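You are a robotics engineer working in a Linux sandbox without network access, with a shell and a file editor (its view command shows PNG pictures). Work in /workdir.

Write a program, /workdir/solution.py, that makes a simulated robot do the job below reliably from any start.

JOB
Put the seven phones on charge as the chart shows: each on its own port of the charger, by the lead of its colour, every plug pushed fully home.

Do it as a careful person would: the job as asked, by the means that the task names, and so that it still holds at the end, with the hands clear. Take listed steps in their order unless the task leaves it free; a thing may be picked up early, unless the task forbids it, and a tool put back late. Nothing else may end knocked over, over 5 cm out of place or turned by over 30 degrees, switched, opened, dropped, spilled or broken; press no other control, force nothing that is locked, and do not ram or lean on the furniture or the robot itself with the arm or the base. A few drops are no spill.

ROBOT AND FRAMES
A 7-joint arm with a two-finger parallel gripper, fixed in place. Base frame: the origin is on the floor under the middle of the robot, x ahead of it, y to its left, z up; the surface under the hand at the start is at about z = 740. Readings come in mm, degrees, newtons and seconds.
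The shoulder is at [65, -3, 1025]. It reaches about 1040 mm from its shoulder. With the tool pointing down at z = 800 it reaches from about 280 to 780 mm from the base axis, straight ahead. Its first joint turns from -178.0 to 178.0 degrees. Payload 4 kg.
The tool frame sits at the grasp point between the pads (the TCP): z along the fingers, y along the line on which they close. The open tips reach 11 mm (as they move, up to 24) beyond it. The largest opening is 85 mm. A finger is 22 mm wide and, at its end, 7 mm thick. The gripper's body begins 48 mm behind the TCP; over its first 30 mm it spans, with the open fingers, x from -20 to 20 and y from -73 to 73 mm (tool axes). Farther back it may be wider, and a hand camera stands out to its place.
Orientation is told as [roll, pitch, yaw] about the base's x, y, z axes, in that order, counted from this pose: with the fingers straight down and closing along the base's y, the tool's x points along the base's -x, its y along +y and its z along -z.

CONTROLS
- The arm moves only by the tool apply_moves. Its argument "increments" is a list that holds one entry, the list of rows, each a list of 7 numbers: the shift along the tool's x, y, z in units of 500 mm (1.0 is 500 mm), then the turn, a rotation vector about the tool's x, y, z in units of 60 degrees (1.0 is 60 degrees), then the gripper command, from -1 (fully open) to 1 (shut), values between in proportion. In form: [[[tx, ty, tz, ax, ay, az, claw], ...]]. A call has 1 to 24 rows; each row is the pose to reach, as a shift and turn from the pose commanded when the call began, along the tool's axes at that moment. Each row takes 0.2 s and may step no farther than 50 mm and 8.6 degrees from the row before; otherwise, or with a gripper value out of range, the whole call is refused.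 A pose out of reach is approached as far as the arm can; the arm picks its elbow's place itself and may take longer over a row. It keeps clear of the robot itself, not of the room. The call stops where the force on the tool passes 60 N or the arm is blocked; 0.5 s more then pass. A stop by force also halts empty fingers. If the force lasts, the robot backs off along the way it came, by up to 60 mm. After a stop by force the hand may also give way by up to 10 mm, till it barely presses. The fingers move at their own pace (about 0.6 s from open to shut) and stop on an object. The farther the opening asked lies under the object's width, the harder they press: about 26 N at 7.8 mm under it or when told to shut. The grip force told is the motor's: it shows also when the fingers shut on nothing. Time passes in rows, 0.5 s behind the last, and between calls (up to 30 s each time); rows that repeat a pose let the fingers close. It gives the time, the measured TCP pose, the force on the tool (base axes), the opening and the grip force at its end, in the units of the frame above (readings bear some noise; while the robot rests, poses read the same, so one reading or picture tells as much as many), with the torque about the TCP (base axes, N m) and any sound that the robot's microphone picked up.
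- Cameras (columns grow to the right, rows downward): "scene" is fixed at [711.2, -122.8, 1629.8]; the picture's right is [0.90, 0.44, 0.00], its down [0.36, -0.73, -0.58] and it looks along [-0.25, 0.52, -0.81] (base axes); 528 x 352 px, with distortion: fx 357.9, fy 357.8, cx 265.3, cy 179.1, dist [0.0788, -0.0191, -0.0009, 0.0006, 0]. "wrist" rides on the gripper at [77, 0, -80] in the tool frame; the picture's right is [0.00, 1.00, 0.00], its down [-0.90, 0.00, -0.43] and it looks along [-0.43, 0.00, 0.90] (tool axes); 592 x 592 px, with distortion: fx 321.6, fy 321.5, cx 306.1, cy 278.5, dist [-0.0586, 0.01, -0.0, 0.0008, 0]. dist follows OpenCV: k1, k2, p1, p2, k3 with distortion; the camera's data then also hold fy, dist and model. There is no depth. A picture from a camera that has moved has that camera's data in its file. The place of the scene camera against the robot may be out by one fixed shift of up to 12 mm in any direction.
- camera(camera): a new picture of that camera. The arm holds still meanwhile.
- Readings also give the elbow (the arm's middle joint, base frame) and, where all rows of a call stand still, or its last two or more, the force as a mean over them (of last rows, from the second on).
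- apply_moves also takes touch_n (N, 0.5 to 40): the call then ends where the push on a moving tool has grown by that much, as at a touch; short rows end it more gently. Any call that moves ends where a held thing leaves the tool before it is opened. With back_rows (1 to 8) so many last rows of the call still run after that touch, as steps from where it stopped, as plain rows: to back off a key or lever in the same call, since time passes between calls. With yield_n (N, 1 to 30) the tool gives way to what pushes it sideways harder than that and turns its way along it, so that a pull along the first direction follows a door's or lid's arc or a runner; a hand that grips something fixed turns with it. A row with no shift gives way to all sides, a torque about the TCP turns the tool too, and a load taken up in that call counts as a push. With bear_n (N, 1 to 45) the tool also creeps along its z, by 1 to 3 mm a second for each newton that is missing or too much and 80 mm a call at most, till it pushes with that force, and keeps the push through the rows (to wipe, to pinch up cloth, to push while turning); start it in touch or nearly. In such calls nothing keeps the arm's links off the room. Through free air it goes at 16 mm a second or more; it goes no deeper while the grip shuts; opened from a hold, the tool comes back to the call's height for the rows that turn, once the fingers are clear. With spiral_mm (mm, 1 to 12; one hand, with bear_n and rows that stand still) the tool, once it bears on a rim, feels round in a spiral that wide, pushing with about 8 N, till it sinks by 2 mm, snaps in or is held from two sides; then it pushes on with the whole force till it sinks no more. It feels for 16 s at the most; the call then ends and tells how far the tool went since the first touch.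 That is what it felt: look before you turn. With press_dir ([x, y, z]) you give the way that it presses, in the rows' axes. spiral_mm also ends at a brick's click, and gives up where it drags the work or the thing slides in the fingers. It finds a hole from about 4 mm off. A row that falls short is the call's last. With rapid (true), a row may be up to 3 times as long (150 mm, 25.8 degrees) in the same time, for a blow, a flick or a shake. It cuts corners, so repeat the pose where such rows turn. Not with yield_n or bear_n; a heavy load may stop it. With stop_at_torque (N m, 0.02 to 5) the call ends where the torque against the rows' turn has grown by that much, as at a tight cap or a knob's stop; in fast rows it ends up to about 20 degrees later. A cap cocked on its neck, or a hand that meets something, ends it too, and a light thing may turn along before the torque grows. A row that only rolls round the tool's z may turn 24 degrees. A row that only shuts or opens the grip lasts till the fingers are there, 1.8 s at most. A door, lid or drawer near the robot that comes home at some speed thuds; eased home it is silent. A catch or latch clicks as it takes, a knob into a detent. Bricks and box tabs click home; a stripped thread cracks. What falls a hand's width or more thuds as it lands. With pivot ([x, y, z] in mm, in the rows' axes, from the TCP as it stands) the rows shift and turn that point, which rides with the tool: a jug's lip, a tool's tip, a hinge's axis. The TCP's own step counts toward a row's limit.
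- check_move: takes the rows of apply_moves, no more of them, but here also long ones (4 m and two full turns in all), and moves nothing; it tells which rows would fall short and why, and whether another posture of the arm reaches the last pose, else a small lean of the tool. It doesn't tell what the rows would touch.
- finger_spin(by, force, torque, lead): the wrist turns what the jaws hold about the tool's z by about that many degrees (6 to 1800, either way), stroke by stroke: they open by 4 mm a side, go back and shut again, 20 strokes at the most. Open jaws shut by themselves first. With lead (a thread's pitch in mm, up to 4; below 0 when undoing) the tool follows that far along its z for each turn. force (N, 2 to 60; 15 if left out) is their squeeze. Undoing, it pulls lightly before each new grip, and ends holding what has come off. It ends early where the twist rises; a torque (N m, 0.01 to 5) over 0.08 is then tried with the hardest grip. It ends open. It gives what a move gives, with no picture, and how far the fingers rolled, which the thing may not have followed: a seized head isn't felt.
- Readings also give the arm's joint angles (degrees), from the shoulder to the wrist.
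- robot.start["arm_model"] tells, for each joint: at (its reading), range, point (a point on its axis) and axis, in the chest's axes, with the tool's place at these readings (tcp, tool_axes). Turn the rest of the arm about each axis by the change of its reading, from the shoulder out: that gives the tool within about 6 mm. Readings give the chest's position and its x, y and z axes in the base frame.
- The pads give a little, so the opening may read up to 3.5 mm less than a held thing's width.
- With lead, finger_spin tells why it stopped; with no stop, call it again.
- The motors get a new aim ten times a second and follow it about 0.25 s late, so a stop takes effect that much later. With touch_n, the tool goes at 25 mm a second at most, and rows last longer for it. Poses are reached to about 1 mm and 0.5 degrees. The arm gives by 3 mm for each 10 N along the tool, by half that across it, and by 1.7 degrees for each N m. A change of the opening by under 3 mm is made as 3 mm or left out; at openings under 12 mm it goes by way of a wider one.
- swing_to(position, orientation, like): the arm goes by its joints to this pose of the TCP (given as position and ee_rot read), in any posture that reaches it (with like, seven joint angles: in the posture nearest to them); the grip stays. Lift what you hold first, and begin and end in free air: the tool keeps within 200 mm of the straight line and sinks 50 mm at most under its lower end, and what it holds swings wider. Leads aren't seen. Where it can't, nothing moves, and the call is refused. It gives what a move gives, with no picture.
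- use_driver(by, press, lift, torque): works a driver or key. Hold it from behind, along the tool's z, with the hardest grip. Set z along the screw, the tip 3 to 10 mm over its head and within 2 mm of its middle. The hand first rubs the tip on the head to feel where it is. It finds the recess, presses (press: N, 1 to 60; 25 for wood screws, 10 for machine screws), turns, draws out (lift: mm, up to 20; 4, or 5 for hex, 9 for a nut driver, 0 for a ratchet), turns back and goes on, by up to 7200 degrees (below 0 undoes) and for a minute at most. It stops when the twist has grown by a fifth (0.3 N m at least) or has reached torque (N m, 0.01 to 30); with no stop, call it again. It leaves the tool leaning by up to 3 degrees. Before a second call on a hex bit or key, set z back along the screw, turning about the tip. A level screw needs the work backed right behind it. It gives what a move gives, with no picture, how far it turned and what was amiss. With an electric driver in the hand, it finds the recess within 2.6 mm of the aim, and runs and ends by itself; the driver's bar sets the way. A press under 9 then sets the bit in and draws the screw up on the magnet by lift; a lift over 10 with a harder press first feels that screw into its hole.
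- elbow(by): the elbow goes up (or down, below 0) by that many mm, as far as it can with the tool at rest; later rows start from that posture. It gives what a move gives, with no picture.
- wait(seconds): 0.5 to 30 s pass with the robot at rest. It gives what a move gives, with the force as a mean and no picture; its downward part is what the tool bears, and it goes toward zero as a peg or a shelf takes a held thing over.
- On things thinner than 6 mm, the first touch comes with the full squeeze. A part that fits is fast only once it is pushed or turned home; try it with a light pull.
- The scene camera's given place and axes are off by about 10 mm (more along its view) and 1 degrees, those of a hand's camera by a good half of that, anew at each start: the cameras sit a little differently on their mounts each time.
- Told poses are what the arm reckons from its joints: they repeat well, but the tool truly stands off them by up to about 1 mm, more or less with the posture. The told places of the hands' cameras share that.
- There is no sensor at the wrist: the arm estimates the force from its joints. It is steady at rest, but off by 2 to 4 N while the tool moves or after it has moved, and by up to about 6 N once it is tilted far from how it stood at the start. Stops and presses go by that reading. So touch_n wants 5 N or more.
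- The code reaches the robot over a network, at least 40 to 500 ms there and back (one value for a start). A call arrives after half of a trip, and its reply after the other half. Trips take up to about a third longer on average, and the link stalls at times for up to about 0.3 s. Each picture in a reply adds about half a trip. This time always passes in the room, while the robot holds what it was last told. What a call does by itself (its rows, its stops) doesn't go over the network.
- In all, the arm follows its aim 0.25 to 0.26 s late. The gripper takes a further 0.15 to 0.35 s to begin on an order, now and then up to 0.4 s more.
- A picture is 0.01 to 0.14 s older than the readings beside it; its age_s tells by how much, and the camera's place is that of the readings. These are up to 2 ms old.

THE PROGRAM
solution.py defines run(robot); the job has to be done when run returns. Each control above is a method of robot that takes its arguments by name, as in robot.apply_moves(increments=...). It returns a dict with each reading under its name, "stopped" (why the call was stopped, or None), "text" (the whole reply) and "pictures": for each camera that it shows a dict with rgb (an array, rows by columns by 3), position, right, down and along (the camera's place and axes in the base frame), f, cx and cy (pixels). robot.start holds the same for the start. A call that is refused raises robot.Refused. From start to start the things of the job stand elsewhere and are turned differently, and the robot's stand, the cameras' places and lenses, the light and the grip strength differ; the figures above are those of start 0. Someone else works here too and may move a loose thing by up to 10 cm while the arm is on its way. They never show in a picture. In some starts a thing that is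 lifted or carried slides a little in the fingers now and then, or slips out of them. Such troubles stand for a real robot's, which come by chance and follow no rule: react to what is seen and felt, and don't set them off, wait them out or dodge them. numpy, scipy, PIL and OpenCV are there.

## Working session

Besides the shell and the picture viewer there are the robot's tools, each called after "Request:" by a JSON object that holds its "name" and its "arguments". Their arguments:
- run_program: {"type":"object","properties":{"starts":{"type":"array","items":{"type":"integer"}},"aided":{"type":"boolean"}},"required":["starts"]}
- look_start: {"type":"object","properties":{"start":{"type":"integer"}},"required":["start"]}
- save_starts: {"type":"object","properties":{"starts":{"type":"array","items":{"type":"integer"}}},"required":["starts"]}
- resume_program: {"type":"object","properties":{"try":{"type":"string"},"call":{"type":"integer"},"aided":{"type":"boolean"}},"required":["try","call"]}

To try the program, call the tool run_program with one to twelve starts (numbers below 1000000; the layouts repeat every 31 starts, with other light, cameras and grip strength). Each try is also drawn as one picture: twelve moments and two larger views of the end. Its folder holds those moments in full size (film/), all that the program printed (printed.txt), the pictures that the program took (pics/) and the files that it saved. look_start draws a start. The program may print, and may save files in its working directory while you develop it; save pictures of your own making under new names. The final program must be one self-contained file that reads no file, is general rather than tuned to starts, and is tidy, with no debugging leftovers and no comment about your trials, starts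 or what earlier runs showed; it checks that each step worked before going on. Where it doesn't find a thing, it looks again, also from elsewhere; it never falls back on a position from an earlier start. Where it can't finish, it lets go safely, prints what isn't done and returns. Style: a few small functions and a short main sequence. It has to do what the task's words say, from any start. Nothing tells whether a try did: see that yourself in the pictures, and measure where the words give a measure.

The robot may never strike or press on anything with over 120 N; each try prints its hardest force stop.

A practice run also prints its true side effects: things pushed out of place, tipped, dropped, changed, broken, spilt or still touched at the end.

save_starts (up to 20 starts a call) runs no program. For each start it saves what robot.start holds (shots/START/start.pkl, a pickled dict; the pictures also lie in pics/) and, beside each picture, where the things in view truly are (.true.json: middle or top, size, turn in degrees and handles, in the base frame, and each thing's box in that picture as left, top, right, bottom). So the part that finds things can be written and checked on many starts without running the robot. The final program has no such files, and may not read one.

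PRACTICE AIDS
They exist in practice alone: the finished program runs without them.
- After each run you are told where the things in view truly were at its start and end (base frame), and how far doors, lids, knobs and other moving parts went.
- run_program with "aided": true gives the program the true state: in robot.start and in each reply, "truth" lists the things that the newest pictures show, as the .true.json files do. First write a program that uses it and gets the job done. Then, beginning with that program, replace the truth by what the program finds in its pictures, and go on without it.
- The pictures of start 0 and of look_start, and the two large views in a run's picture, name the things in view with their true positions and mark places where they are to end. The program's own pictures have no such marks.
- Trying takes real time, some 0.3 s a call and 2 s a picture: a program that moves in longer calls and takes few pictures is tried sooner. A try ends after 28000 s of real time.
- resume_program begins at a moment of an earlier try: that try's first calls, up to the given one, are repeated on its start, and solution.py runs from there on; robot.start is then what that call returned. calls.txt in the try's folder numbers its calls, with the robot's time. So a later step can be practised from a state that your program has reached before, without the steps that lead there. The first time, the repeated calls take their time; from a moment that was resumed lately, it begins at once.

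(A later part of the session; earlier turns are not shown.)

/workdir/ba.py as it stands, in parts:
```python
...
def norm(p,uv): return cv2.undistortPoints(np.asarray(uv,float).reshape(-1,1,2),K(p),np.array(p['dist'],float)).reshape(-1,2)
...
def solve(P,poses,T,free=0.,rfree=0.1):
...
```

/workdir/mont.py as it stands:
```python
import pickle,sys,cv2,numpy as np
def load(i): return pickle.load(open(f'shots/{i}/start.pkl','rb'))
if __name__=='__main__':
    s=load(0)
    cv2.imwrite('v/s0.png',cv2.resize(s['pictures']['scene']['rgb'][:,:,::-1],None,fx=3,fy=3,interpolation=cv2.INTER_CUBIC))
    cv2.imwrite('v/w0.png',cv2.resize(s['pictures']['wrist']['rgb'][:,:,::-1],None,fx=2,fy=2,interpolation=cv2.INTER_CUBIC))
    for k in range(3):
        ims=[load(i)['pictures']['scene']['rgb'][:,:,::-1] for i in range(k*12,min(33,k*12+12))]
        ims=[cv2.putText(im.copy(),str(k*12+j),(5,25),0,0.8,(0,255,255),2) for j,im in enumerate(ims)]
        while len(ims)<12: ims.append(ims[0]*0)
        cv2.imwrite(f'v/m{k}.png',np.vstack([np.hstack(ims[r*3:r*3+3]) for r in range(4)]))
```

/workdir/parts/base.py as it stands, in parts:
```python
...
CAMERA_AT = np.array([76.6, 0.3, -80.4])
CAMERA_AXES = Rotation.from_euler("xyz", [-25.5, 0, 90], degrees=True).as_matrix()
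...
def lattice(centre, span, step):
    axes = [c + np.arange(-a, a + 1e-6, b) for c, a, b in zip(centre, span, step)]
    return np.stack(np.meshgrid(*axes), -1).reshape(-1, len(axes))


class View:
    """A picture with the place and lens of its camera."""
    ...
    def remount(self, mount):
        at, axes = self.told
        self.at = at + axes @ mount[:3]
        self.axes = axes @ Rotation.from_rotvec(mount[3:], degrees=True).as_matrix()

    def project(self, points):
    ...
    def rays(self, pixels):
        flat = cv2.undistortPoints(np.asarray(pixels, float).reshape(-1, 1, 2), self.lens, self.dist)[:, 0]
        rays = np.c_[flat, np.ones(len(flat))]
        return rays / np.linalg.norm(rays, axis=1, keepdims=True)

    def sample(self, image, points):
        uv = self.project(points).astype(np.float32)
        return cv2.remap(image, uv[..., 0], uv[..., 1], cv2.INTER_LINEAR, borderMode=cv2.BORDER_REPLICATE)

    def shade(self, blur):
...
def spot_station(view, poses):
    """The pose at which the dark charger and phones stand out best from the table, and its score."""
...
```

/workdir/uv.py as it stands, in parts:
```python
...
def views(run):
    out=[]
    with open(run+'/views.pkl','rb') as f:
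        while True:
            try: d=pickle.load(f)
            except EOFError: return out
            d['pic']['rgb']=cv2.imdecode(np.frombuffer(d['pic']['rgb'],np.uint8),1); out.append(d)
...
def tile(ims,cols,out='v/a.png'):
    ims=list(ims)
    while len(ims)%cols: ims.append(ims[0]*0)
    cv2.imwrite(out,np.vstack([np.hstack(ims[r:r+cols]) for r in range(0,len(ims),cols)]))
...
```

Request:
{"name": "run_program", "arguments": {"starts": [0,1,3,4,5,6,7,8,9,11,12,13]}}

```text
start 0: the program ran to its end; ended at 36 s after 24 calls; force stops 0; side effects: none; picture: runs/010_start0/film.png
truly, at the start (base frame, mm): white phone lead middle [73.0, 573.0, 742.0]; wide white plug middle [179.0, 594.0, 744.0], turned -67.0 degrees; small white plug middle [161.0, 634.0, 744.0], turned -67.0 degrees; red phone lead middle [186.0, 542.0, 742.0]; wide red plug middle [293.0, 548.0, 744.0], turned -75.0 degrees; small red plug middle [281.0, 590.0, 744.0], turned -75.0 degrees; yellow phone lead middle [324.0, 431.0, 742.0]; wide yellow plug middle [396.0, 514.0, 744.0], turned -32.0 degrees; round yellow plug middle [358.0, 534.0, 744.0], turned -30.0 degrees; blue phone lead middle [369.0, 388.0, 744.0]; wide blue plug middle [473.0, 416.0, 744.0], turned -64.0 degrees; small blue plug middle [452.0, 456.0, 744.0], turned -65.0 degrees; orange phone lead middle [450.0, 320.0, 742.0]; wide orange plug middle [539.0, 381.0, 744.0], turned -67.0 degrees; small orange plug middle [556.0, 340.0, 744.0], turned -67.0 degrees; green phone lead middle [509.0, 182.0, 743.0]
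truly, at the end (base frame, mm): white phone lead middle [73.0, 573.0, 742.0]; wide white plug middle [179.0, 594.0, 744.0], turned -67.0 degrees; small white plug middle [161.0, 634.0, 744.0], turned -67.0 degrees; red phone lead middle [186.0, 542.0, 742.0]; wide red plug middle [293.0, 548.0, 744.0], turned -75.0 degrees; small red plug middle [281.0, 590.0, 744.0], turned -75.0 degrees; yellow phone lead middle [324.0, 431.0, 742.0]; wide yellow plug middle [396.0, 514.0, 744.0], turned -32.0 degrees; round yellow plug middle [358.0, 534.0, 744.0], turned -30.0 degrees; blue phone lead middle [369.0, 388.0, 744.0]; wide blue plug middle [473.0, 416.0, 744.0], turned -64.0 degrees; small blue plug middle [452.0, 456.0, 744.0], turned -65.0 degrees; orange phone lead middle [450.0, 320.0, 742.0]; wide orange plug middle [539.0, 381.0, 744.0], turned -67.0 degrees; small orange plug middle [556.0, 340.0, 744.0], turned -67.0 degrees; green phone lead middle [509.0, 182.0, 743.0]
[534. 388.  47.] 0.9372506879909938
[524.  438.   44.5] 0.8657002006480459

start 1: the program ran to its end; ended at 34 s after 24 calls; force stops 0; side effects: none; picture: runs/010_start1/film.png
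truly, at the start (base frame, mm): white phone lead middle [36.0, 549.0, 743.0]; wide white plug middle [107.0, 630.0, 745.0], turned -35.0 degrees; small white plug middle [69.0, 651.0, 744.0], turned -31.0 degrees; red phone lead middle [67.0, 543.0, 743.0]; wide red plug middle [173.0, 561.0, 744.0], turned -66.0 degrees; small red plug middle [156.0, 602.0, 744.0], turned -68.0 degrees; yellow phone lead middle [134.0, 368.0, 742.0]; wide yellow plug middle [242.0, 372.0, 744.0], turned -76.0 degrees; round yellow plug middle [235.0, 416.0, 744.0], turned -77.0 degrees; blue phone lead middle [225.0, 374.0, 743.0]; wide blue plug middle [329.0, 400.0, 744.0], turned -64.0 degrees; small blue plug middle [309.0, 439.0, 744.0], turned -63.0 degrees; orange phone lead middle [327.0, 230.0, 742.0]; wide orange plug middle [407.0, 302.0, 744.0], turned -60.0 degrees; small orange plug middle [428.0, 264.0, 744.0], turned -60.0 degrees; green phone lead middle [345.0, 135.0, 742.0]
truly, at the end (base frame, mm): white phone lead middle [36.0, 549.0, 743.0]; wide white plug middle [107.0, 630.0, 745.0], turned -35.0 degrees; small white plug middle [69.0, 651.0, 744.0], turned -31.0 degrees; red phone lead middle [67.0, 543.0, 743.0]; wide red plug middle [173.0, 561.0, 744.0], turned -66.0 degrees; small red plug middle [156.0, 602.0, 744.0], turned -68.0 degrees; yellow phone lead middle [134.0, 368.0, 742.0]; wide yellow plug middle [242.0, 372.0, 744.0], turned -76.0 degrees; round yellow plug middle [235.0, 416.0, 744.0], turned -77.0 degrees; blue phone lead middle [225.0, 374.0, 743.0]; wide blue plug middle [329.0, 400.0, 744.0], turned -64.0 degrees; small blue plug middle [309.0, 439.0, 744.0], turned -63.0 degrees; orange phone lead middle [327.0, 230.0,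 742.0]; wide orange plug middle [407.0, 302.0, 744.0], turned -60.0 degrees; small orange plug middle [428.0, 264.0, 744.0], turned -60.0 degrees; green phone lead middle [345.0, 135.0, 742.0]
[463.  397.   45.5] 0.8408476841461865
[420.  417.   45.5] 0.8686569607312828

start 3: the program ran to its end; ended at 33 s after 24 calls; force stops 0; side effects: none; picture: runs/010_start3/film.png
truly, at the start (base frame, mm): white phone lead middle [75.0, 572.0, 742.0]; wide white plug middle [177.0, 608.0, 744.0], turned -59.0 degrees; small white plug middle [154.0, 645.0, 744.0], turned -59.0 degrees; red phone lead middle [225.0, 445.0, 742.0]; wide red plug middle [274.0, 540.0, 744.0], turned -15.0 degrees; small red plug middle [231.0, 552.0, 744.0], turned -15.0 degrees; yellow phone lead middle [299.0, 375.0, 742.0]; wide yellow plug middle [346.0, 472.0, 744.0], turned -14.0 degrees; round yellow plug middle [304.0, 486.0, 744.0], turned -14.0 degrees; blue phone lead middle [365.0, 294.0, 742.0]; wide blue plug middle [425.0, 383.0, 744.0], turned -23.0 degrees; small blue plug middle [385.0, 400.0, 744.0], turned -22.0 degrees; orange phone lead middle [331.0, 251.0, 744.0]; wide orange plug middle [424.0, 304.0, 745.0], turned -77.0 degrees; small orange plug middle [442.0, 253.0, 745.0], turned -78.0 degrees; green phone lead middle [512.0, 154.0, 742.0]
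truly, at the end (base frame, mm): white phone lead middle [75.0, 572.0, 742.0]; wide white plug middle [177.0, 608.0, 744.0], turned -59.0 degrees; small white plug middle [154.0, 645.0, 744.0], turned -59.0 degrees; red phone lead middle [225.0, 445.0, 742.0]; wide red plug middle [274.0, 540.0, 744.0], turned -15.0 degrees; small red plug middle [231.0, 552.0, 744.0], turned -15.0 degrees; yellow phone lead middle [299.0, 375.0, 742.0]; wide yellow plug middle [346.0, 472.0, 744.0], turned -14.0 degrees; round yellow plug middle [304.0, 486.0, 744.0], turned -14.0 degrees; blue phone lead middle [365.0, 294.0, 742.0]; wide blue plug middle [425.0, 383.0, 744.0], turned -23.0 degrees; small blue plug middle [385.0, 400.0, 744.0], turned -22.0 degrees; orange phone lead middle [331.0, 251.0, 744.0]; wide orange plug middle [424.0, 304.0, 745.0], turned -77.0 degrees; small orange plug middle [442.0, 253.0, 745.0], turned -78.0 degrees; green phone lead middle [512.0, 154.0, 742.0]
[406.  414.   40.5] 0.770827497911957
[480.  401.   42.5] 0.86210382082841

start 4: the program ran to its end; ended at 34 s after 24 calls; force stops 0; side effects: none; picture: runs/010_start4/film.png
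truly, at the start (base frame, mm): white phone lead middle [12.0, 474.0, 742.0]; wide white plug middle [114.0, 507.0, 744.0], turned -61.0 degrees; small white plug middle [93.0, 545.0, 744.0], turned -61.0 degrees; red phone lead middle [151.0, 449.0, 742.0]; wide red plug middle [236.0, 515.0, 744.0], turned -41.0 degrees; small red plug middle [202.0, 543.0, 744.0], turned -41.0 degrees; yellow phone lead middle [235.0, 332.0, 743.0]; wide yellow plug middle [292.0, 417.0, 744.0], turned -18.0 degrees; round yellow plug middle [255.0, 445.0, 744.0], turned -22.0 degrees; blue phone lead middle [278.0, 265.0, 743.0]; wide blue plug middle [348.0, 355.0, 744.0], turned -30.0 degrees; small blue plug middle [310.0, 358.0, 745.0], turned -29.0 degrees; orange phone lead middle [420.0, 208.0, 742.0]; wide orange plug middle [423.0, 316.0, 744.0], turned -14.0 degrees; small orange plug middle [466.0, 305.0, 744.0], turned -14.0 degrees; green phone lead middle [473.0, 80.0, 742.0]
truly, at the end (base frame, mm): white phone lead middle [12.0, 474.0, 742.0]; wide white plug middle [114.0, 507.0, 744.0], turned -61.0 degrees; small white plug middle [93.0, 545.0, 744.0], turned -61.0 degrees; red phone lead middle [151.0, 449.0, 742.0]; wide red plug middle [236.0, 515.0, 744.0], turned -41.0 degrees; small red plug middle [202.0, 543.0, 744.0], turned -41.0 degrees; yellow phone lead middle [235.0, 332.0, 743.0]; wide yellow plug middle [292.0, 417.0, 744.0], turned -18.0 degrees; round yellow plug middle [255.0, 445.0, 744.0], turned -22.0 degrees; blue phone lead middle [278.0, 265.0, 743.0]; wide blue plug middle [348.0, 355.0, 744.0], turned -30.0 degrees; small blue plug middle [310.0, 358.0, 745.0], turned -29.0 degrees; orange phone lead middle [420.0, 208.0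, 742.0]; wide orange plug middle [423.0, 316.0, 744.0], turned -14.0 degrees; small orange plug middle [466.0, 305.0, 744.0], turned -14.0 degrees; green phone lead middle [473.0, 80.0, 742.0]
[425.  386.   45.5] 0.8190170731410059
[465. 379.  47.] 0.8009442122378428

start 5: the program ran to its end; ended at 36 s after 24 calls; force stops 0; side effects: none; picture: runs/010_start5/film.png
truly, at the start (base frame, mm): white phone lead middle [86.0, 672.0, 742.0]; wide white plug middle [181.0, 721.0, 744.0], turned -51.0 degrees; small white plug middle [153.0, 755.0, 744.0], turned -51.0 degrees; red phone lead middle [157.0, 490.0, 742.0]; wide red plug middle [220.0, 577.0, 744.0], turned -24.0 degrees; small red plug middle [180.0, 595.0, 744.0], turned -24.0 degrees; yellow phone lead middle [254.0, 435.0, 742.0]; wide yellow plug middle [324.0, 516.0, 744.0], turned -29.0 degrees; round yellow plug middle [287.0, 540.0, 744.0], turned -29.0 degrees; blue phone lead middle [323.0, 376.0, 742.0]; wide blue plug middle [404.0, 446.0, 744.0], turned -37.0 degrees; small blue plug middle [369.0, 473.0, 744.0], turned -37.0 degrees; orange phone lead middle [383.0, 289.0, 743.0]; wide orange plug middle [429.0, 386.0, 744.0], turned -38.0 degrees; small orange plug middle [464.0, 359.0, 745.0], turned -38.0 degrees; green phone lead middle [444.0, 298.0, 743.0]
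truly, at the end (base frame, mm): white phone lead middle [86.0, 672.0, 742.0]; wide white plug middle [181.0, 721.0, 744.0], turned -51.0 degrees; small white plug middle [153.0, 755.0, 744.0], turned -51.0 degrees; red phone lead middle [157.0, 490.0, 742.0]; wide red plug middle [220.0, 577.0, 744.0], turned -24.0 degrees; small red plug middle [180.0, 595.0, 744.0], turned -24.0 degrees; yellow phone lead middle [254.0, 435.0, 742.0]; wide yellow plug middle [324.0, 516.0, 744.0], turned -29.0 degrees; round yellow plug middle [287.0, 540.0, 744.0], turned -29.0 degrees; blue phone lead middle [323.0, 376.0, 742.0]; wide blue plug middle [404.0, 446.0, 744.0], turned -37.0 degrees; small blue plug middle [369.0, 473.0, 744.0], turned -37.0 degrees; orange phone lead middle [383.0, 289.0, 743.0]; wide orange plug middle [429.0, 386.0, 744.0], turned -38.0 degrees; small orange plug middle [464.0, 359.0, 745.0], turned -38.0 degrees; green phone lead middle [444.0, 298.0, 743.0]
[451.  526.   44.5] 0.9016787058205065
[467. 529.  45.] 0.8212200145097884

start 6: the program ran to its end; ended at 39 s after 24 calls; force stops 0; side effects: none; picture: runs/010_start6/film.png
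truly, at the start (base frame, mm): white phone lead middle [46.0, 623.0, 742.0]; wide white plug middle [151.0, 648.0, 744.0], turned -65.0 degrees; small white plug middle [132.0, 688.0, 744.0], turned -65.0 degrees; red phone lead middle [144.0, 459.0, 742.0]; wide red plug middle [206.0, 547.0, 744.0], turned -24.0 degrees; small red plug middle [166.0, 564.0, 744.0], turned -24.0 degrees; yellow phone lead middle [226.0, 384.0, 742.0]; wide yellow plug middle [315.0, 445.0, 744.0], turned -44.0 degrees; round yellow plug middle [286.0, 478.0, 744.0], turned -44.0 degrees; blue phone lead middle [309.0, 379.0, 742.0]; wide blue plug middle [390.0, 441.0, 744.0], turned -52.0 degrees; small blue plug middle [363.0, 476.0, 744.0], turned -52.0 degrees; orange phone lead middle [358.0, 265.0, 742.0]; wide orange plug middle [443.0, 330.0, 744.0], turned -65.0 degrees; small orange plug middle [462.0, 290.0, 744.0], turned -65.0 degrees; green phone lead middle [460.0, 214.0, 742.0]
truly, at the end (base frame, mm): white phone lead middle [46.0, 623.0, 742.0]; wide white plug middle [151.0, 648.0, 744.0], turned -65.0 degrees; small white plug middle [132.0, 688.0, 744.0], turned -65.0 degrees; red phone lead middle [144.0, 459.0, 742.0]; wide red plug middle [206.0, 547.0, 744.0], turned -24.0 degrees; small red plug middle [166.0, 564.0, 744.0], turned -24.0 degrees; yellow phone lead middle [226.0, 384.0, 742.0]; wide yellow plug middle [315.0, 445.0, 744.0], turned -44.0 degrees; round yellow plug middle [286.0, 478.0, 744.0], turned -44.0 degrees; blue phone lead middle [309.0, 379.0, 742.0]; wide blue plug middle [390.0, 441.0, 744.0], turned -52.0 degrees; small blue plug middle [363.0, 476.0, 744.0], turned -52.0 degrees; orange phone lead middle [358.0, 265.0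, 742.0]; wide orange plug middle [443.0, 330.0, 744.0], turned -65.0 degrees; small orange plug middle [462.0, 290.0, 744.0], turned -65.0 degrees; green phone lead middle [460.0, 214.0, 742.0]
[462. 418.  44.] 0.7938880827493499
[445. 437.  41.] 0.7735064254727096

start 7: the program ran to its end; ended at 33 s after 24 calls; force stops 0; side effects: none; picture: runs/010_start7/film.png
truly, at the start (base frame, mm): white phone lead middle [524.0, 469.0, 742.0]; wide white plug middle [627.0, 441.0, 744.0], turned -93.0 degrees; small white plug middle [630.0, 485.0, 744.0], turned -93.0 degrees; red phone lead middle [418.0, 384.0, 742.0]; wide red plug middle [502.0, 316.0, 744.0], turned -117.0 degrees; small red plug middle [522.0, 356.0, 744.0], turned -117.0 degrees; yellow phone lead middle [538.0, 263.0, 742.0]; wide yellow plug middle [642.0, 245.0, 744.0], turned -93.0 degrees; round yellow plug middle [648.0, 289.0, 744.0], turned -93.0 degrees; blue phone lead middle [508.0, 94.0, 743.0]; wide blue plug middle [612.0, 78.0, 745.0], turned -86.0 degrees; small blue plug middle [613.0, 124.0, 744.0], turned -86.0 degrees; orange phone lead middle [526.0, 15.0, 744.0]; wide orange plug middle [635.0, 18.0, 744.0], turned -97.0 degrees; small orange plug middle [625.0, -23.0, 745.0], turned -100.0 degrees; green phone lead middle [494.0, -166.0, 742.0]
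truly, at the end (base frame, mm): white phone lead middle [524.0, 469.0, 742.0]; wide white plug middle [627.0, 441.0, 744.0], turned -93.0 degrees; small white plug middle [630.0, 485.0, 744.0], turned -93.0 degrees; red phone lead middle [418.0, 384.0, 742.0]; wide red plug middle [502.0, 316.0, 744.0], turned -117.0 degrees; small red plug middle [522.0, 356.0, 744.0], turned -117.0 degrees; yellow phone lead middle [538.0, 263.0, 742.0]; wide yellow plug middle [642.0, 245.0, 744.0], turned -93.0 degrees; round yellow plug middle [648.0, 289.0, 744.0], turned -93.0 degrees; blue phone lead middle [508.0, 94.0, 743.0]; wide blue plug middle [612.0, 78.0, 745.0], turned -86.0 degrees; small blue plug middle [613.0, 124.0, 744.0], turned -86.0 degrees; orange phone lead middle [526.0, 15.0, 744.0]; wide orange plug middle [635.0, 18.0, 744.0], turned -97.0 degrees; small orange plug middle [625.0, -23.0, 745.0], turned -100.0 degrees; green phone lead middle [494.0, -166.0, 742.0]
[669. 111.  -1.] 0.8376850306247028
[706.  78.   0.] 0.841877162408753

start 8: the program ran to its end; ended at 49 s after 24 calls; force stops 0; side effects: none; picture: runs/010_start8/film.png
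truly, at the start (base frame, mm): white phone lead middle [68.0, 625.0, 742.0]; wide white plug middle [170.0, 658.0, 744.0], turned -60.0 degrees; small white plug middle [148.0, 696.0, 744.0], turned -60.0 degrees; red phone lead middle [122.0, 507.0, 742.0]; wide red plug middle [229.0, 515.0, 744.0], turned -74.0 degrees; small red plug middle [217.0, 557.0, 744.0], turned -74.0 degrees; yellow phone lead middle [219.0, 462.0, 745.0]; wide yellow plug middle [305.0, 524.0, 744.0], turned -42.0 degrees; round yellow plug middle [275.0, 556.0, 744.0], turned -43.0 degrees; blue phone lead middle [273.0, 384.0, 743.0]; wide blue plug middle [365.0, 431.0, 744.0], turned -49.0 degrees; small blue plug middle [347.0, 467.0, 744.0], turned -48.0 degrees; orange phone lead middle [339.0, 334.0, 742.0]; wide orange plug middle [422.0, 400.0, 744.0], turned -62.0 degrees; small orange plug middle [443.0, 362.0, 744.0], turned -64.0 degrees; green phone lead middle [439.0, 221.0, 742.0]
truly, at the end (base frame, mm): white phone lead middle [68.0, 625.0, 742.0]; wide white plug middle [170.0, 658.0, 744.0], turned -60.0 degrees; small white plug middle [148.0, 696.0, 744.0], turned -60.0 degrees; red phone lead middle [122.0, 507.0, 742.0]; wide red plug middle [229.0, 515.0, 744.0], turned -74.0 degrees; small red plug middle [217.0, 557.0, 744.0], turned -74.0 degrees; yellow phone lead middle [219.0, 462.0, 745.0]; wide yellow plug middle [305.0, 524.0, 744.0], turned -42.0 degrees; round yellow plug middle [275.0, 556.0, 744.0], turned -43.0 degrees; blue phone lead middle [273.0, 384.0, 743.0]; wide blue plug middle [365.0, 431.0, 744.0], turned -49.0 degrees; small blue plug middle [347.0, 467.0, 744.0], turned -48.0 degrees; orange phone lead middle [339.0, 334.0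, 742.0]; wide orange plug middle [422.0, 400.0, 744.0], turned -62.0 degrees; small orange plug middle [443.0, 362.0, 744.0], turned -64.0 degrees; green phone lead middle [439.0, 221.0, 742.0]
[ 332.  -524.    -3.5] 0.7373325968479496
[ 312.  -355.    -6.5] 0.4898686307587206

start 9: the program ran to its end; ended at 35 s after 24 calls; force stops 0; side effects: none; picture: runs/010_start9/film.png
truly, at the start (base frame, mm): white phone lead middle [-41.0, 697.0, 742.0]; wide white plug middle [66.0, 704.0, 744.0], turned -74.0 degrees; small white plug middle [54.0, 747.0, 744.0], turned -74.0 degrees; red phone lead middle [103.0, 584.0, 744.0]; wide red plug middle [185.0, 653.0, 744.0], turned -38.0 degrees; small red plug middle [151.0, 681.0, 744.0], turned -39.0 degrees; yellow phone lead middle [119.0, 530.0, 742.0]; wide yellow plug middle [226.0, 545.0, 744.0], turned -68.0 degrees; round yellow plug middle [214.0, 587.0, 744.0], turned -68.0 degrees; blue phone lead middle [268.0, 400.0, 742.0]; wide blue plug middle [330.0, 486.0, 744.0], turned -24.0 degrees; small blue plug middle [291.0, 505.0, 744.0], turned -24.0 degrees; orange phone lead middle [256.0, 326.0, 743.0]; wide orange plug middle [319.0, 413.0, 746.0], turned -48.0 degrees; small orange plug middle [350.0, 380.0, 744.0], turned -47.0 degrees; green phone lead middle [330.0, 266.0, 742.0]
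truly, at the end (base frame, mm): white phone lead middle [-41.0, 697.0, 742.0]; wide white plug middle [66.0, 704.0, 744.0], turned -74.0 degrees; small white plug middle [54.0, 747.0, 744.0], turned -74.0 degrees; red phone lead middle [103.0, 584.0, 744.0]; wide red plug middle [185.0, 653.0, 744.0], turned -38.0 degrees; small red plug middle [151.0, 681.0, 744.0], turned -39.0 degrees; yellow phone lead middle [119.0, 530.0, 742.0]; wide yellow plug middle [226.0, 545.0, 744.0], turned -68.0 degrees; round yellow plug middle [214.0, 587.0, 744.0], turned -68.0 degrees; blue phone lead middle [268.0, 400.0, 742.0]; wide blue plug middle [330.0, 486.0, 744.0], turned -24.0 degrees; small blue plug middle [291.0, 505.0, 744.0], turned -24.0 degrees; orange phone lead middle [256.0, 326.0, 743.0]; wide orange plug middle [319.0, 413.0, 746.0], turned -48.0 degrees; small orange plug middle [350.0, 380.0, 744.0], turned -47.0 degrees; green phone lead middle [330.0, 266.0, 742.0]
[374. 534.  45.] 0.8934921497511907
[401.  531.   43.5] 0.8469318110116348

start 11: the program ran to its end; ended at 34 s after 24 calls; force stops 0; side effects: none; picture: runs/010_start11/film.png
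truly, at the start (base frame, mm): white phone lead middle [62.0, 533.0, 742.0]; wide white plug middle [149.0, 596.0, 745.0], turned -41.0 degrees; small white plug middle [116.0, 626.0, 744.0], turned -42.0 degrees; red phone lead middle [135.0, 574.0, 742.0]; wide red plug middle [212.0, 649.0, 744.0], turned -34.0 degrees; small red plug middle [175.0, 674.0, 744.0], turned -34.0 degrees; yellow phone lead middle [176.0, 478.0, 742.0]; wide yellow plug middle [272.0, 526.0, 744.0], turned -51.0 degrees; round yellow plug middle [247.0, 563.0, 744.0], turned -51.0 degrees; blue phone lead middle [288.0, 482.0, 742.0]; wide blue plug middle [389.0, 509.0, 744.0], turned -69.0 degrees; small blue plug middle [373.0, 551.0, 744.0], turned -70.0 degrees; orange phone lead middle [313.0, 326.0, 743.0]; wide orange plug middle [385.0, 396.0, 744.0], turned -48.0 degrees; small orange plug middle [272.0, 420.0, 748.0], turned 29.0 degrees; green phone lead middle [422.0, 312.0, 742.0]
truly, at the end (base frame, mm): white phone lead middle [62.0, 533.0, 742.0]; wide white plug middle [149.0, 596.0, 745.0], turned -41.0 degrees; small white plug middle [116.0, 626.0, 744.0], turned -42.0 degrees; red phone lead middle [135.0, 574.0, 742.0]; wide red plug middle [212.0, 649.0, 744.0], turned -34.0 degrees; small red plug middle [175.0, 674.0, 744.0], turned -34.0 degrees; yellow phone lead middle [176.0, 478.0, 742.0]; wide yellow plug middle [272.0, 526.0, 744.0], turned -51.0 degrees; round yellow plug middle [247.0, 563.0, 744.0], turned -51.0 degrees; blue phone lead middle [288.0, 482.0, 742.0]; wide blue plug middle [389.0, 509.0, 744.0], turned -69.0 degrees; small blue plug middle [373.0, 551.0, 744.0], turned -70.0 degrees; orange phone lead middle [313.0, 326.0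, 743.0]; wide orange plug middle [385.0, 396.0, 744.0], turned -48.0 degrees; small orange plug middle [272.0, 420.0, 748.0], turned 29.0 degrees; green phone lead middle [422.0, 312.0, 742.0]
[460.  517.   45.5] 0.8724809543156562
[470.  518.   44.5] 0.8167801635806982

start 12: the program ran to its end; ended at 34 s after 24 calls; force stops 0; side effects: none; picture: runs/010_start12/film.png
truly, at the start (base frame, mm): white phone lead middle [135.0, 592.0, 742.0]; wide white plug middle [177.0, 691.0, 744.0], turned -11.0 degrees; small white plug middle [134.0, 699.0, 744.0], turned -11.0 degrees; red phone lead middle [178.0, 455.0, 743.0]; wide red plug middle [223.0, 552.0, 745.0], turned -13.0 degrees; small red plug middle [180.0, 563.0, 744.0], turned -13.0 degrees; yellow phone lead middle [229.0, 483.0, 743.0]; wide yellow plug middle [318.0, 543.0, 744.0], turned -44.0 degrees; round yellow plug middle [289.0, 577.0, 744.0], turned -44.0 degrees; blue phone lead middle [304.0, 365.0, 742.0]; wide blue plug middle [402.0, 411.0, 744.0], turned -53.0 degrees; small blue plug middle [375.0, 446.0, 744.0], turned -53.0 degrees; orange phone lead middle [407.0, 368.0, 742.0]; wide orange plug middle [476.0, 455.0, 744.0], turned -61.0 degrees; small orange plug middle [498.0, 416.0, 744.0], turned -61.0 degrees; green phone lead middle [494.0, 229.0, 743.0]
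truly, at the end (base frame, mm): white phone lead middle [135.0, 592.0, 742.0]; wide white plug middle [177.0, 691.0, 744.0], turned -11.0 degrees; small white plug middle [134.0, 699.0, 744.0], turned -11.0 degrees; red phone lead middle [178.0, 455.0, 743.0]; wide red plug middle [223.0, 552.0, 745.0], turned -13.0 degrees; small red plug middle [180.0, 563.0, 744.0], turned -13.0 degrees; yellow phone lead middle [229.0, 483.0, 743.0]; wide yellow plug middle [318.0, 543.0, 744.0], turned -44.0 degrees; round yellow plug middle [289.0, 577.0, 744.0], turned -44.0 degrees; blue phone lead middle [304.0, 365.0, 742.0]; wide blue plug middle [402.0, 411.0, 744.0], turned -53.0 degrees; small blue plug middle [375.0, 446.0, 744.0], turned -53.0 degrees; orange phone lead middle [407.0, 368.0, 742.0]; wide orange plug middle [476.0, 455.0, 744.0], turned -61.0 degrees; small orange plug middle [498.0, 416.0, 744.0], turned -61.0 degrees; green phone lead middle [494.0, 229.0, 743.0]
[506. 440.  45.] 0.910983357741648
[499. 477.  45.] 0.8392769028540383

start 13: the program ran to its end; ended at 40 s after 24 calls; force stops 0; side effects: none; picture: runs/010_start13/film.png
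truly, at the start (base frame, mm): white phone lead middle [34.0, 634.0, 742.0]; wide white plug middle [125.0, 691.0, 744.0], turned -46.0 degrees; small white plug middle [95.0, 722.0, 744.0], turned -46.0 degrees; red phone lead middle [117.0, 426.0, 743.0]; wide red plug middle [156.0, 525.0, 745.0], turned -9.0 degrees; small red plug middle [113.0, 534.0, 744.0], turned -10.0 degrees; yellow phone lead middle [173.0, 468.0, 744.0]; wide yellow plug middle [240.0, 540.0, 744.0], turned -37.0 degrees; round yellow plug middle [207.0, 569.0, 744.0], turned -37.0 degrees; blue phone lead middle [319.0, 371.0, 743.0]; wide blue plug middle [381.0, 462.0, 744.0], turned -23.0 degrees; small blue plug middle [338.0, 473.0, 744.0], turned -22.0 degrees; orange phone lead middle [287.0, 313.0, 743.0]; wide orange plug middle [388.0, 399.0, 745.0], turned -63.0 degrees; small orange plug middle [386.0, 245.0, 744.0], turned -111.0 degrees; green phone lead middle [445.0, 223.0, 743.0]
truly, at the end (base frame, mm): white phone lead middle [34.0, 634.0, 742.0]; wide white plug middle [125.0, 691.0, 744.0], turned -46.0 degrees; small white plug middle [95.0, 722.0, 744.0], turned -46.0 degrees; red phone lead middle [117.0, 426.0, 743.0]; wide red plug middle [156.0, 525.0, 745.0], turned -9.0 degrees; small red plug middle [113.0, 534.0, 744.0], turned -10.0 degrees; yellow phone lead middle [173.0, 468.0, 744.0]; wide yellow plug middle [240.0, 540.0, 744.0], turned -37.0 degrees; round yellow plug middle [207.0, 569.0, 744.0], turned -37.0 degrees; blue phone lead middle [319.0, 371.0, 743.0]; wide blue plug middle [381.0, 462.0, 744.0], turned -23.0 degrees; small blue plug middle [338.0, 473.0, 744.0], turned -22.0 degrees; orange phone lead middle [287.0, 313.0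, 743.0]; wide orange plug middle [388.0, 399.0, 745.0], turned -63.0 degrees; small orange plug middle [386.0, 245.0, 744.0], turned -111.0 degrees; green phone lead middle [445.0, 223.0, 743.0]
[449.  477.   46.5] 0.8188803068822658
[433. 474.  44.] 0.8665801665767248
```

```bash
cd /workdir; python - <<'EOF'
s=open('parts/base.py').read()
s=s.replace("""    def sample(self, image, points):
        uv = self.project(points).astype(np.float32)
        return cv2.remap(image, uv[..., 0], uv[..., 1], cv2.INTER_LINEAR, borderMode=cv2.BORDER_REPLICATE)
""","""    def sample(self, image, points):
        uv = self.project(points).astype(np.float32)
        return cv2.remap(image, uv[..., 0], uv[..., 1], cv2.INTER_LINEAR, borderValue=[float(np.median(image[::8, ::8]))] * 4)
""")
open('parts/base.py','w').write(s)
EOF
cat > t1.py <<'EOF'
exec(open('parts/base.py').read())
from mont import load
for i in range(33):
    s=load(i); v=View(s['pictures']['scene']); G=lattice((450, 200, 20), (450, 700, 90), (20, 20, 5)); out=[]
    for k in range(2):
        p,sc=spot_station(v,G); out.append((p.tolist(),round(sc,2))); G=G[np.linalg.norm(G[:,:2]-p[:2],axis=1)>200]
    print(i,out)
EOF
python t1.py
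```

```text
0 [([534.0, 388.0, 47.0], np.float64(0.94)), ([683.0, 264.0, 48.5], np.float64(0.64))]
1 [([463.0, 397.0, 45.5], np.float64(0.84)), ([871.0, -22.0, -48.5], np.float64(0.64))]
2 [([397.0, 509.0, 43.5], np.float64(0.88)), ([522.0, 384.0, 46.0], np.float64(0.74))]
3 [([436.0, 381.0, 41.5], np.float64(0.77)), ([878.0, 204.0, -53.0], np.float64(0.72))]
4 [([431.0, 380.0, 45.5], np.float64(0.82)), ([924.0, 84.0, -40.0], np.float64(0.77))]
5 [([454.0, 529.0, 43.5], np.float64(0.89)), ([845.0, 121.0, -45.5], np.float64(0.65))]
6 [([460.0, 417.0, 44.0], np.float64(0.8)), ([520.0, 232.0, 42.0], np.float64(0.66))]
7 [([657.0, 111.0, -3.5], np.float64(0.83)), ([755.0, -524.0, -73.5], np.float64(0.76))]
8 [([317.0, 377.0, 45.0], np.float64(0.72)), ([837.0, 228.0, -38.0], np.float64(0.64))]
9 [([374.0, 534.0, 45.0], np.float64(0.89)), ([849.0, 289.0, -42.5], np.float64(0.73))]
10 [([617.0, 141.0, -3.0], np.float64(0.85)), ([769.0, -434.0, -72.5], np.float64(0.72))]
11 [([460.0, 517.0, 45.5], np.float64(0.86)), ([900.0, 271.0, -38.5], np.float64(0.74))]
12 [([506.0, 440.0, 45.0], np.float64(0.91)), ([628.0, 301.0, 51.0], np.float64(0.72))]
13 [([449.0, 477.0, 46.5], np.float64(0.82)), ([94.0, -37.0, 42.5], np.float64(0.71))]
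14 [([708.0, 63.0, -1.5], np.float64(0.77)), ([582.0, 228.0, -18.5], np.float64(0.68))]
15 [([442.0, 474.0, 42.0], np.float64(0.78)), ([40.0, 34.0, 40.5], np.float64(0.67))]
16 [([443.0, 429.0, 45.0], np.float64(0.91)), ([568.0, 289.0, 49.5], np.float64(0.72))]
17 [([319.0, 515.0, 43.5], np.float64(0.89)), ([857.0, 217.0, -51.5], np.float64(0.67))]
18 [([691.0, 77.0, -1.0], np.float64(0.79)), ([906.0, -524.0, 93.5], np.float64(0.73))]
19 [([592.0, 99.0, 2.5], np.float64(0.8)), ([823.0, -483.0, 93.5], np.float64(0.74))]
20 [([420.0, 494.0, 43.5], np.float64(0.92)), ([903.0, 197.0, -30.0], np.float64(0.77))]
21 [([434.0, 426.0, 45.0], np.float64(0.86)), ([921.0, -318.0, 31.0], np.float64(0.64))]
22 [([397.0, 409.0, 46.0], np.float64(0.9)), ([826.0, 160.0, -28.5], np.float64(0.69))]
23 [([397.0, 540.0, 45.0], np.float64(0.78)), ([903.0, 211.0, -30.0], np.float64(0.7))]
24 [([469.0, 488.0, 45.0], np.float64(0.89)), ([617.0, 364.0, 47.5], np.float64(0.69))]
25 [([317.0, 606.0, 44.0], np.float64(0.81)), ([808.0, 311.0, -43.0], np.float64(0.64))]
26 [([334.0, 454.0, 51.0], np.float64(0.78)), ([746.0, -17.0, -31.0], np.float64(0.72))]
27 [([414.0, 400.0, 45.0], np.float64(0.89)), ([897.0, 117.0, -64.0], np.float64(0.62))]
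28 [([529.0, 463.0, 46.5], np.float64(0.82)), ([404.0, 576.0, 43.5], np.float64(0.64))]
29 [([383.0, 520.0, 49.5], np.float64(0.8)), ([26.0, 63.0, 39.0], np.float64(0.7))]
30 [([437.0, 440.0, 46.0], np.float64(0.81)), ([874.0, -31.0, -36.5], np.float64(0.67))]
31 [([534.0, 414.0, 44.5], np.float64(0.93)), ([662.0, 255.0, 45.0], np.float64(0.72))]
32 [([417.0, 403.0, 45.0], np.float64(0.81)), ([894.0, 92.0, -42.5], np.float64(0.81))]
```

```bash
cd /workdir; cat > parts/calib.py <<'EOF'


def feature_tracks(views):
    """Features seen in three or more views, as arrays: track number, view number, ray in the camera's axes."""
    sift, found, owner = cv2.SIFT_create(1500, contrastThreshold=0.02, enable_precise_upscale=True), [], {}
    for view in views:
        grey = (255 * (view.rgb.mean(2) / 255) ** 0.6).astype(np.uint8)
        keys, marks = sift.detectAndCompute(grey, None)
        found.append((view.rays([k.pt for k in keys]), np.sqrt(marks / marks.sum(1, keepdims=True))))

    def root(node):
        while owner.setdefault(node, node) != node:
            node = owner[node]
        return node

    for i, j in itertools.combinations(range(len(views)), 2):
        for m, second in cv2.BFMatcher().knnMatch(found[i][1], found[j][1], k=2):
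            a, b = found[i][0][m.queryIdx], found[j][0][m.trainIdx]
            if m.distance < 0.75 * second.distance and np.linalg.norm(a - b) > 0.01:
                normal = np.cross(views[i].axes @ a, views[j].axes @ b)
                if abs(normal @ (views[i].at - views[j].at)) < 12 * np.linalg.norm(normal):
                    owner[root((i, *a))] = root((j, *b))
    groups = {}
    for node in list(owner):
        groups.setdefault(root(node), []).append(node)
    groups = [g for g in groups.values() if len({node[0] for node in g}) == len(g) >= 3]
    table = np.array([(k, *node) for k, g in enumerate(groups) for node in g]).reshape(-1, 5)
    return table[:, 0].astype(int), table[:, 1].astype(int), table[:, 2:]


def fit_mount(views):
    """Shift and turn of the hand camera on its mount that make the views agree, and how many features do."""
    track, seen, ray = feature_tracks(views)

    def misses(mount):
        for view in views:
            view.remount(mount)
        at, axes = np.array([v.at for v in views])[seen], np.array([v.axes for v in views])[seen]
        way = np.einsum("nij,nj->ni", axes, ray)
        across = np.eye(3) - way[:, :, None] * way[:, None, :]
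        left, right = np.zeros((track.max() + 1, 3, 3)), np.zeros((track.max() + 1, 3, 1))
        np.add.at(left, track, across)
        np.add.at(right, track, across @ at[:, :, None])
        towards = np.linalg.solve(left + 1e-9 * np.eye(3), right)[track, :, 0] - at
        distance = np.linalg.norm(towards, axis=1)
        return (towards / distance[:, None] - way) * views[0].lens[0, 0], distance

    mount = np.zeros(6)
    for limit in np.repeat([12, 6, 3, 2, 1.2, 1.2], 2):
        miss, distance = misses(mount)
        size = np.linalg.norm(miss, axis=1)
        good = ~np.isin(track, track[(size > limit) | (distance < 100) | (distance > 700)])
        slope = np.stack([(misses(mount + 1e-4 * d)[0] - miss).ravel() / 1e-4 for d in np.eye(6)], 1)
        weight = np.repeat(good / (1 + (3 * size / limit) ** 2), 3)
        mount = mount - np.linalg.solve(slope.T * weight @ slope + 1e-3 * np.eye(6), slope.T * weight @ miss.ravel())
    misses(mount)
    return mount, good.sum()
EOF
sed -i '1i import itertools\n' parts/base.py
cat > t2.py <<'EOF'
exec(open('parts/base.py').read()); exec(open('parts/calib.py').read())
from uv import *; import time
np.set_printoptions(precision=2,suppress=True,linewidth=200)
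for r in sorted(glob.glob('runs/009*')+glob.glob('runs/010*')):
    if r.endswith('t8'): continue
    D=views(r); V=[View(d['pic']) for d in D]; t=time.time()
    m,n=fit_mount(V); t=time.time()-t
    V1=[View(D[i]['pic']) for i in (0,1,2,3,4,5)]; m1,n1=fit_mount(V1)
    V2=[View(D[i]['pic']) for i in (0,6,7,8,9,10)]; m2,n2=fit_mount(V2)
    pickle.dump(m,open(r+'/mount.pkl','wb'))
    print(r[5:],m,n,round(t,1),m1-m,n1,m2-m,n2)
EOF
python t2.py
```

```text
009_start10 [ 4.08 -1.67  1.65 -0.16 -0.18 -0.09] 325 1.0 [-1.37  3.18 -1.51  0.08  0.03 -0.15] 66 [-0.38  3.48 -1.75  0.22 -0.12 -0.07] 49
009_start2 [-0.35 -5.31 -3.16  0.53  0.25 -0.58] 528 1.4 [ 0.68  0.92 -0.66  0.1  -0.01 -0.07] 134 [ 0.95 -1.56  1.25 -0.11 -0.03  0.12] 89
009_start25 [ -0.88  -8.56 -14.25  -0.51  -0.18   0.35] 432 1.3 [ 1.85  0.39 -0.09  0.01 -0.11 -0.07] 191 [ 0.65 -0.15  0.19 -0.03 -0.14  0.06] 54
010_start0 [ 1.6   1.46 -0.45 -0.55 -0.   -0.71] 437 1.7 [ 0.47  0.16  0.17 -0.01 -0.05 -0.08] 114 [-0.19  0.08  0.5  -0.    0.03  0.01] 101
010_start1 [-4.7  -0.45 -4.12 -0.42 -0.15 -0.25] 617 1.3 [ 0.14  0.17 -0.07  0.04 -0.    0.05] 153 [-0.03  1.34 -0.45  0.09  0.   -0.11] 148
010_start11 [-0.94 -4.49 -8.8   0.36  0.2   0.35] 520 1.5 [-0.73 -0.09  0.43  0.05  0.03 -0.  ] 180 [ 0.28  0.91 -1.34  0.09 -0.06 -0.05] 113
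010_start12 [0.5  1.18 8.97 0.21 0.33 0.45] 801 1.4 [ 0.4  -0.73  0.6  -0.04  0.05 -0.02] 170 [ 0.63  0.11 -0.41  0.06 -0.03  0.08] 193
010_start13 [ 5.03  0.2  -5.76  0.38  0.4  -0.15] 446 1.3 [-1.12  0.3   0.2   0.    0.03  0.05] 152 [-0.39  0.24  0.82  0.    0.06 -0.  ] 105
010_start3 [ 2.49 -1.32  3.23 -0.84  0.42  0.45] 593 1.6 [ 0.48  0.41 -0.39  0.01 -0.08 -0.01] 163 [ 0.01  0.99 -0.02  0.01  0.   -0.02] 195
010_start4 [-5.16  1.22 -3.37  0.28  0.51  0.48] 538 1.5 [-0.38 -0.76  0.53 -0.01  0.08  0.01] 177 [ 0.15  0.82 -0.61  0.08 -0.03 -0.06] 186
010_start5 [-1.23 -3.36 -4.84 -0.15 -0.19 -0.16] 528 1.7 [ 0.5   1.18 -0.75  0.06 -0.08 -0.02] 129 [-0.34  2.29 -0.27  0.13  0.09  0.02] 133
010_start6 [ 0.57  4.31 -6.01 -0.53 -0.14  0.02] 445 1.3 [ 0.25  0.21 -0.78  0.02 -0.01 -0.02] 105 [-0.26  0.7  -0.24  0.04  0.02 -0.04] 118
010_start7 [ 2.07 -6.03  7.28  0.05  0.71 -0.49] 810 1.2 [-0.46  0.48 -0.31  0.08  0.01  0.01] 227 [-0.26  0.11 -0.12  0.    0.02  0.03] 176
010_start9 [-6.16 -9.   -0.88  0.55  0.01 -0.3 ] 613 1.4 [-0.18  0.38  0.24  0.05  0.01 -0.01] 173 [ 0.33 -0.   -0.11  0.04 -0.02  0.01] 159
```

```bash
cd /workdir; cat > t3.py <<'EOF'
exec(open('parts/base.py').read())
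from uv import *
ims=[]
for r in sorted(glob.glob('runs/009*')+glob.glob('runs/010*'))[:9]:
    if r.endswith('t8'): continue
    d=views(r)[1]; v=View(d['pic'],pickle.load(open(r+'/mount.pkl','rb')))
    at,ax=v.told; R=ax@CAMERA_AXES.T; p=at-R@CAMERA_AT
    S=4; im=cv2.resize((255*(v.rgb[:,:,::-1]/255.)**.6).astype(np.uint8),None,fx=S,fy=S,interpolation=cv2.INTER_CUBIC)
    for s in(-1,1):
        for y in (42.5,49.1):
            X=np.array([(11,s*y,11),(-11,s*y,11),(-11,s*y,-26.5),(11,s*y,-26.5)])@R.T+p
            for u in (v.project(X)+.5)*S-.5: cv2.circle(im,tuple(u.round().astype(int)),2,(0,0,255),-1)
    a=np.hstack([im[S*325:S*470,S*95:S*195],im[S*325:S*470,S*415:S*515]])
    ims.append(cv2.putText(cv2.resize(a,None,fx=.7,fy=.7,interpolation=cv2.INTER_AREA),r[9:],(4,14),0,.5,(0,255,255)))
tile(ims,3)
EOF
python t3.py
```

```text
(no output)
```

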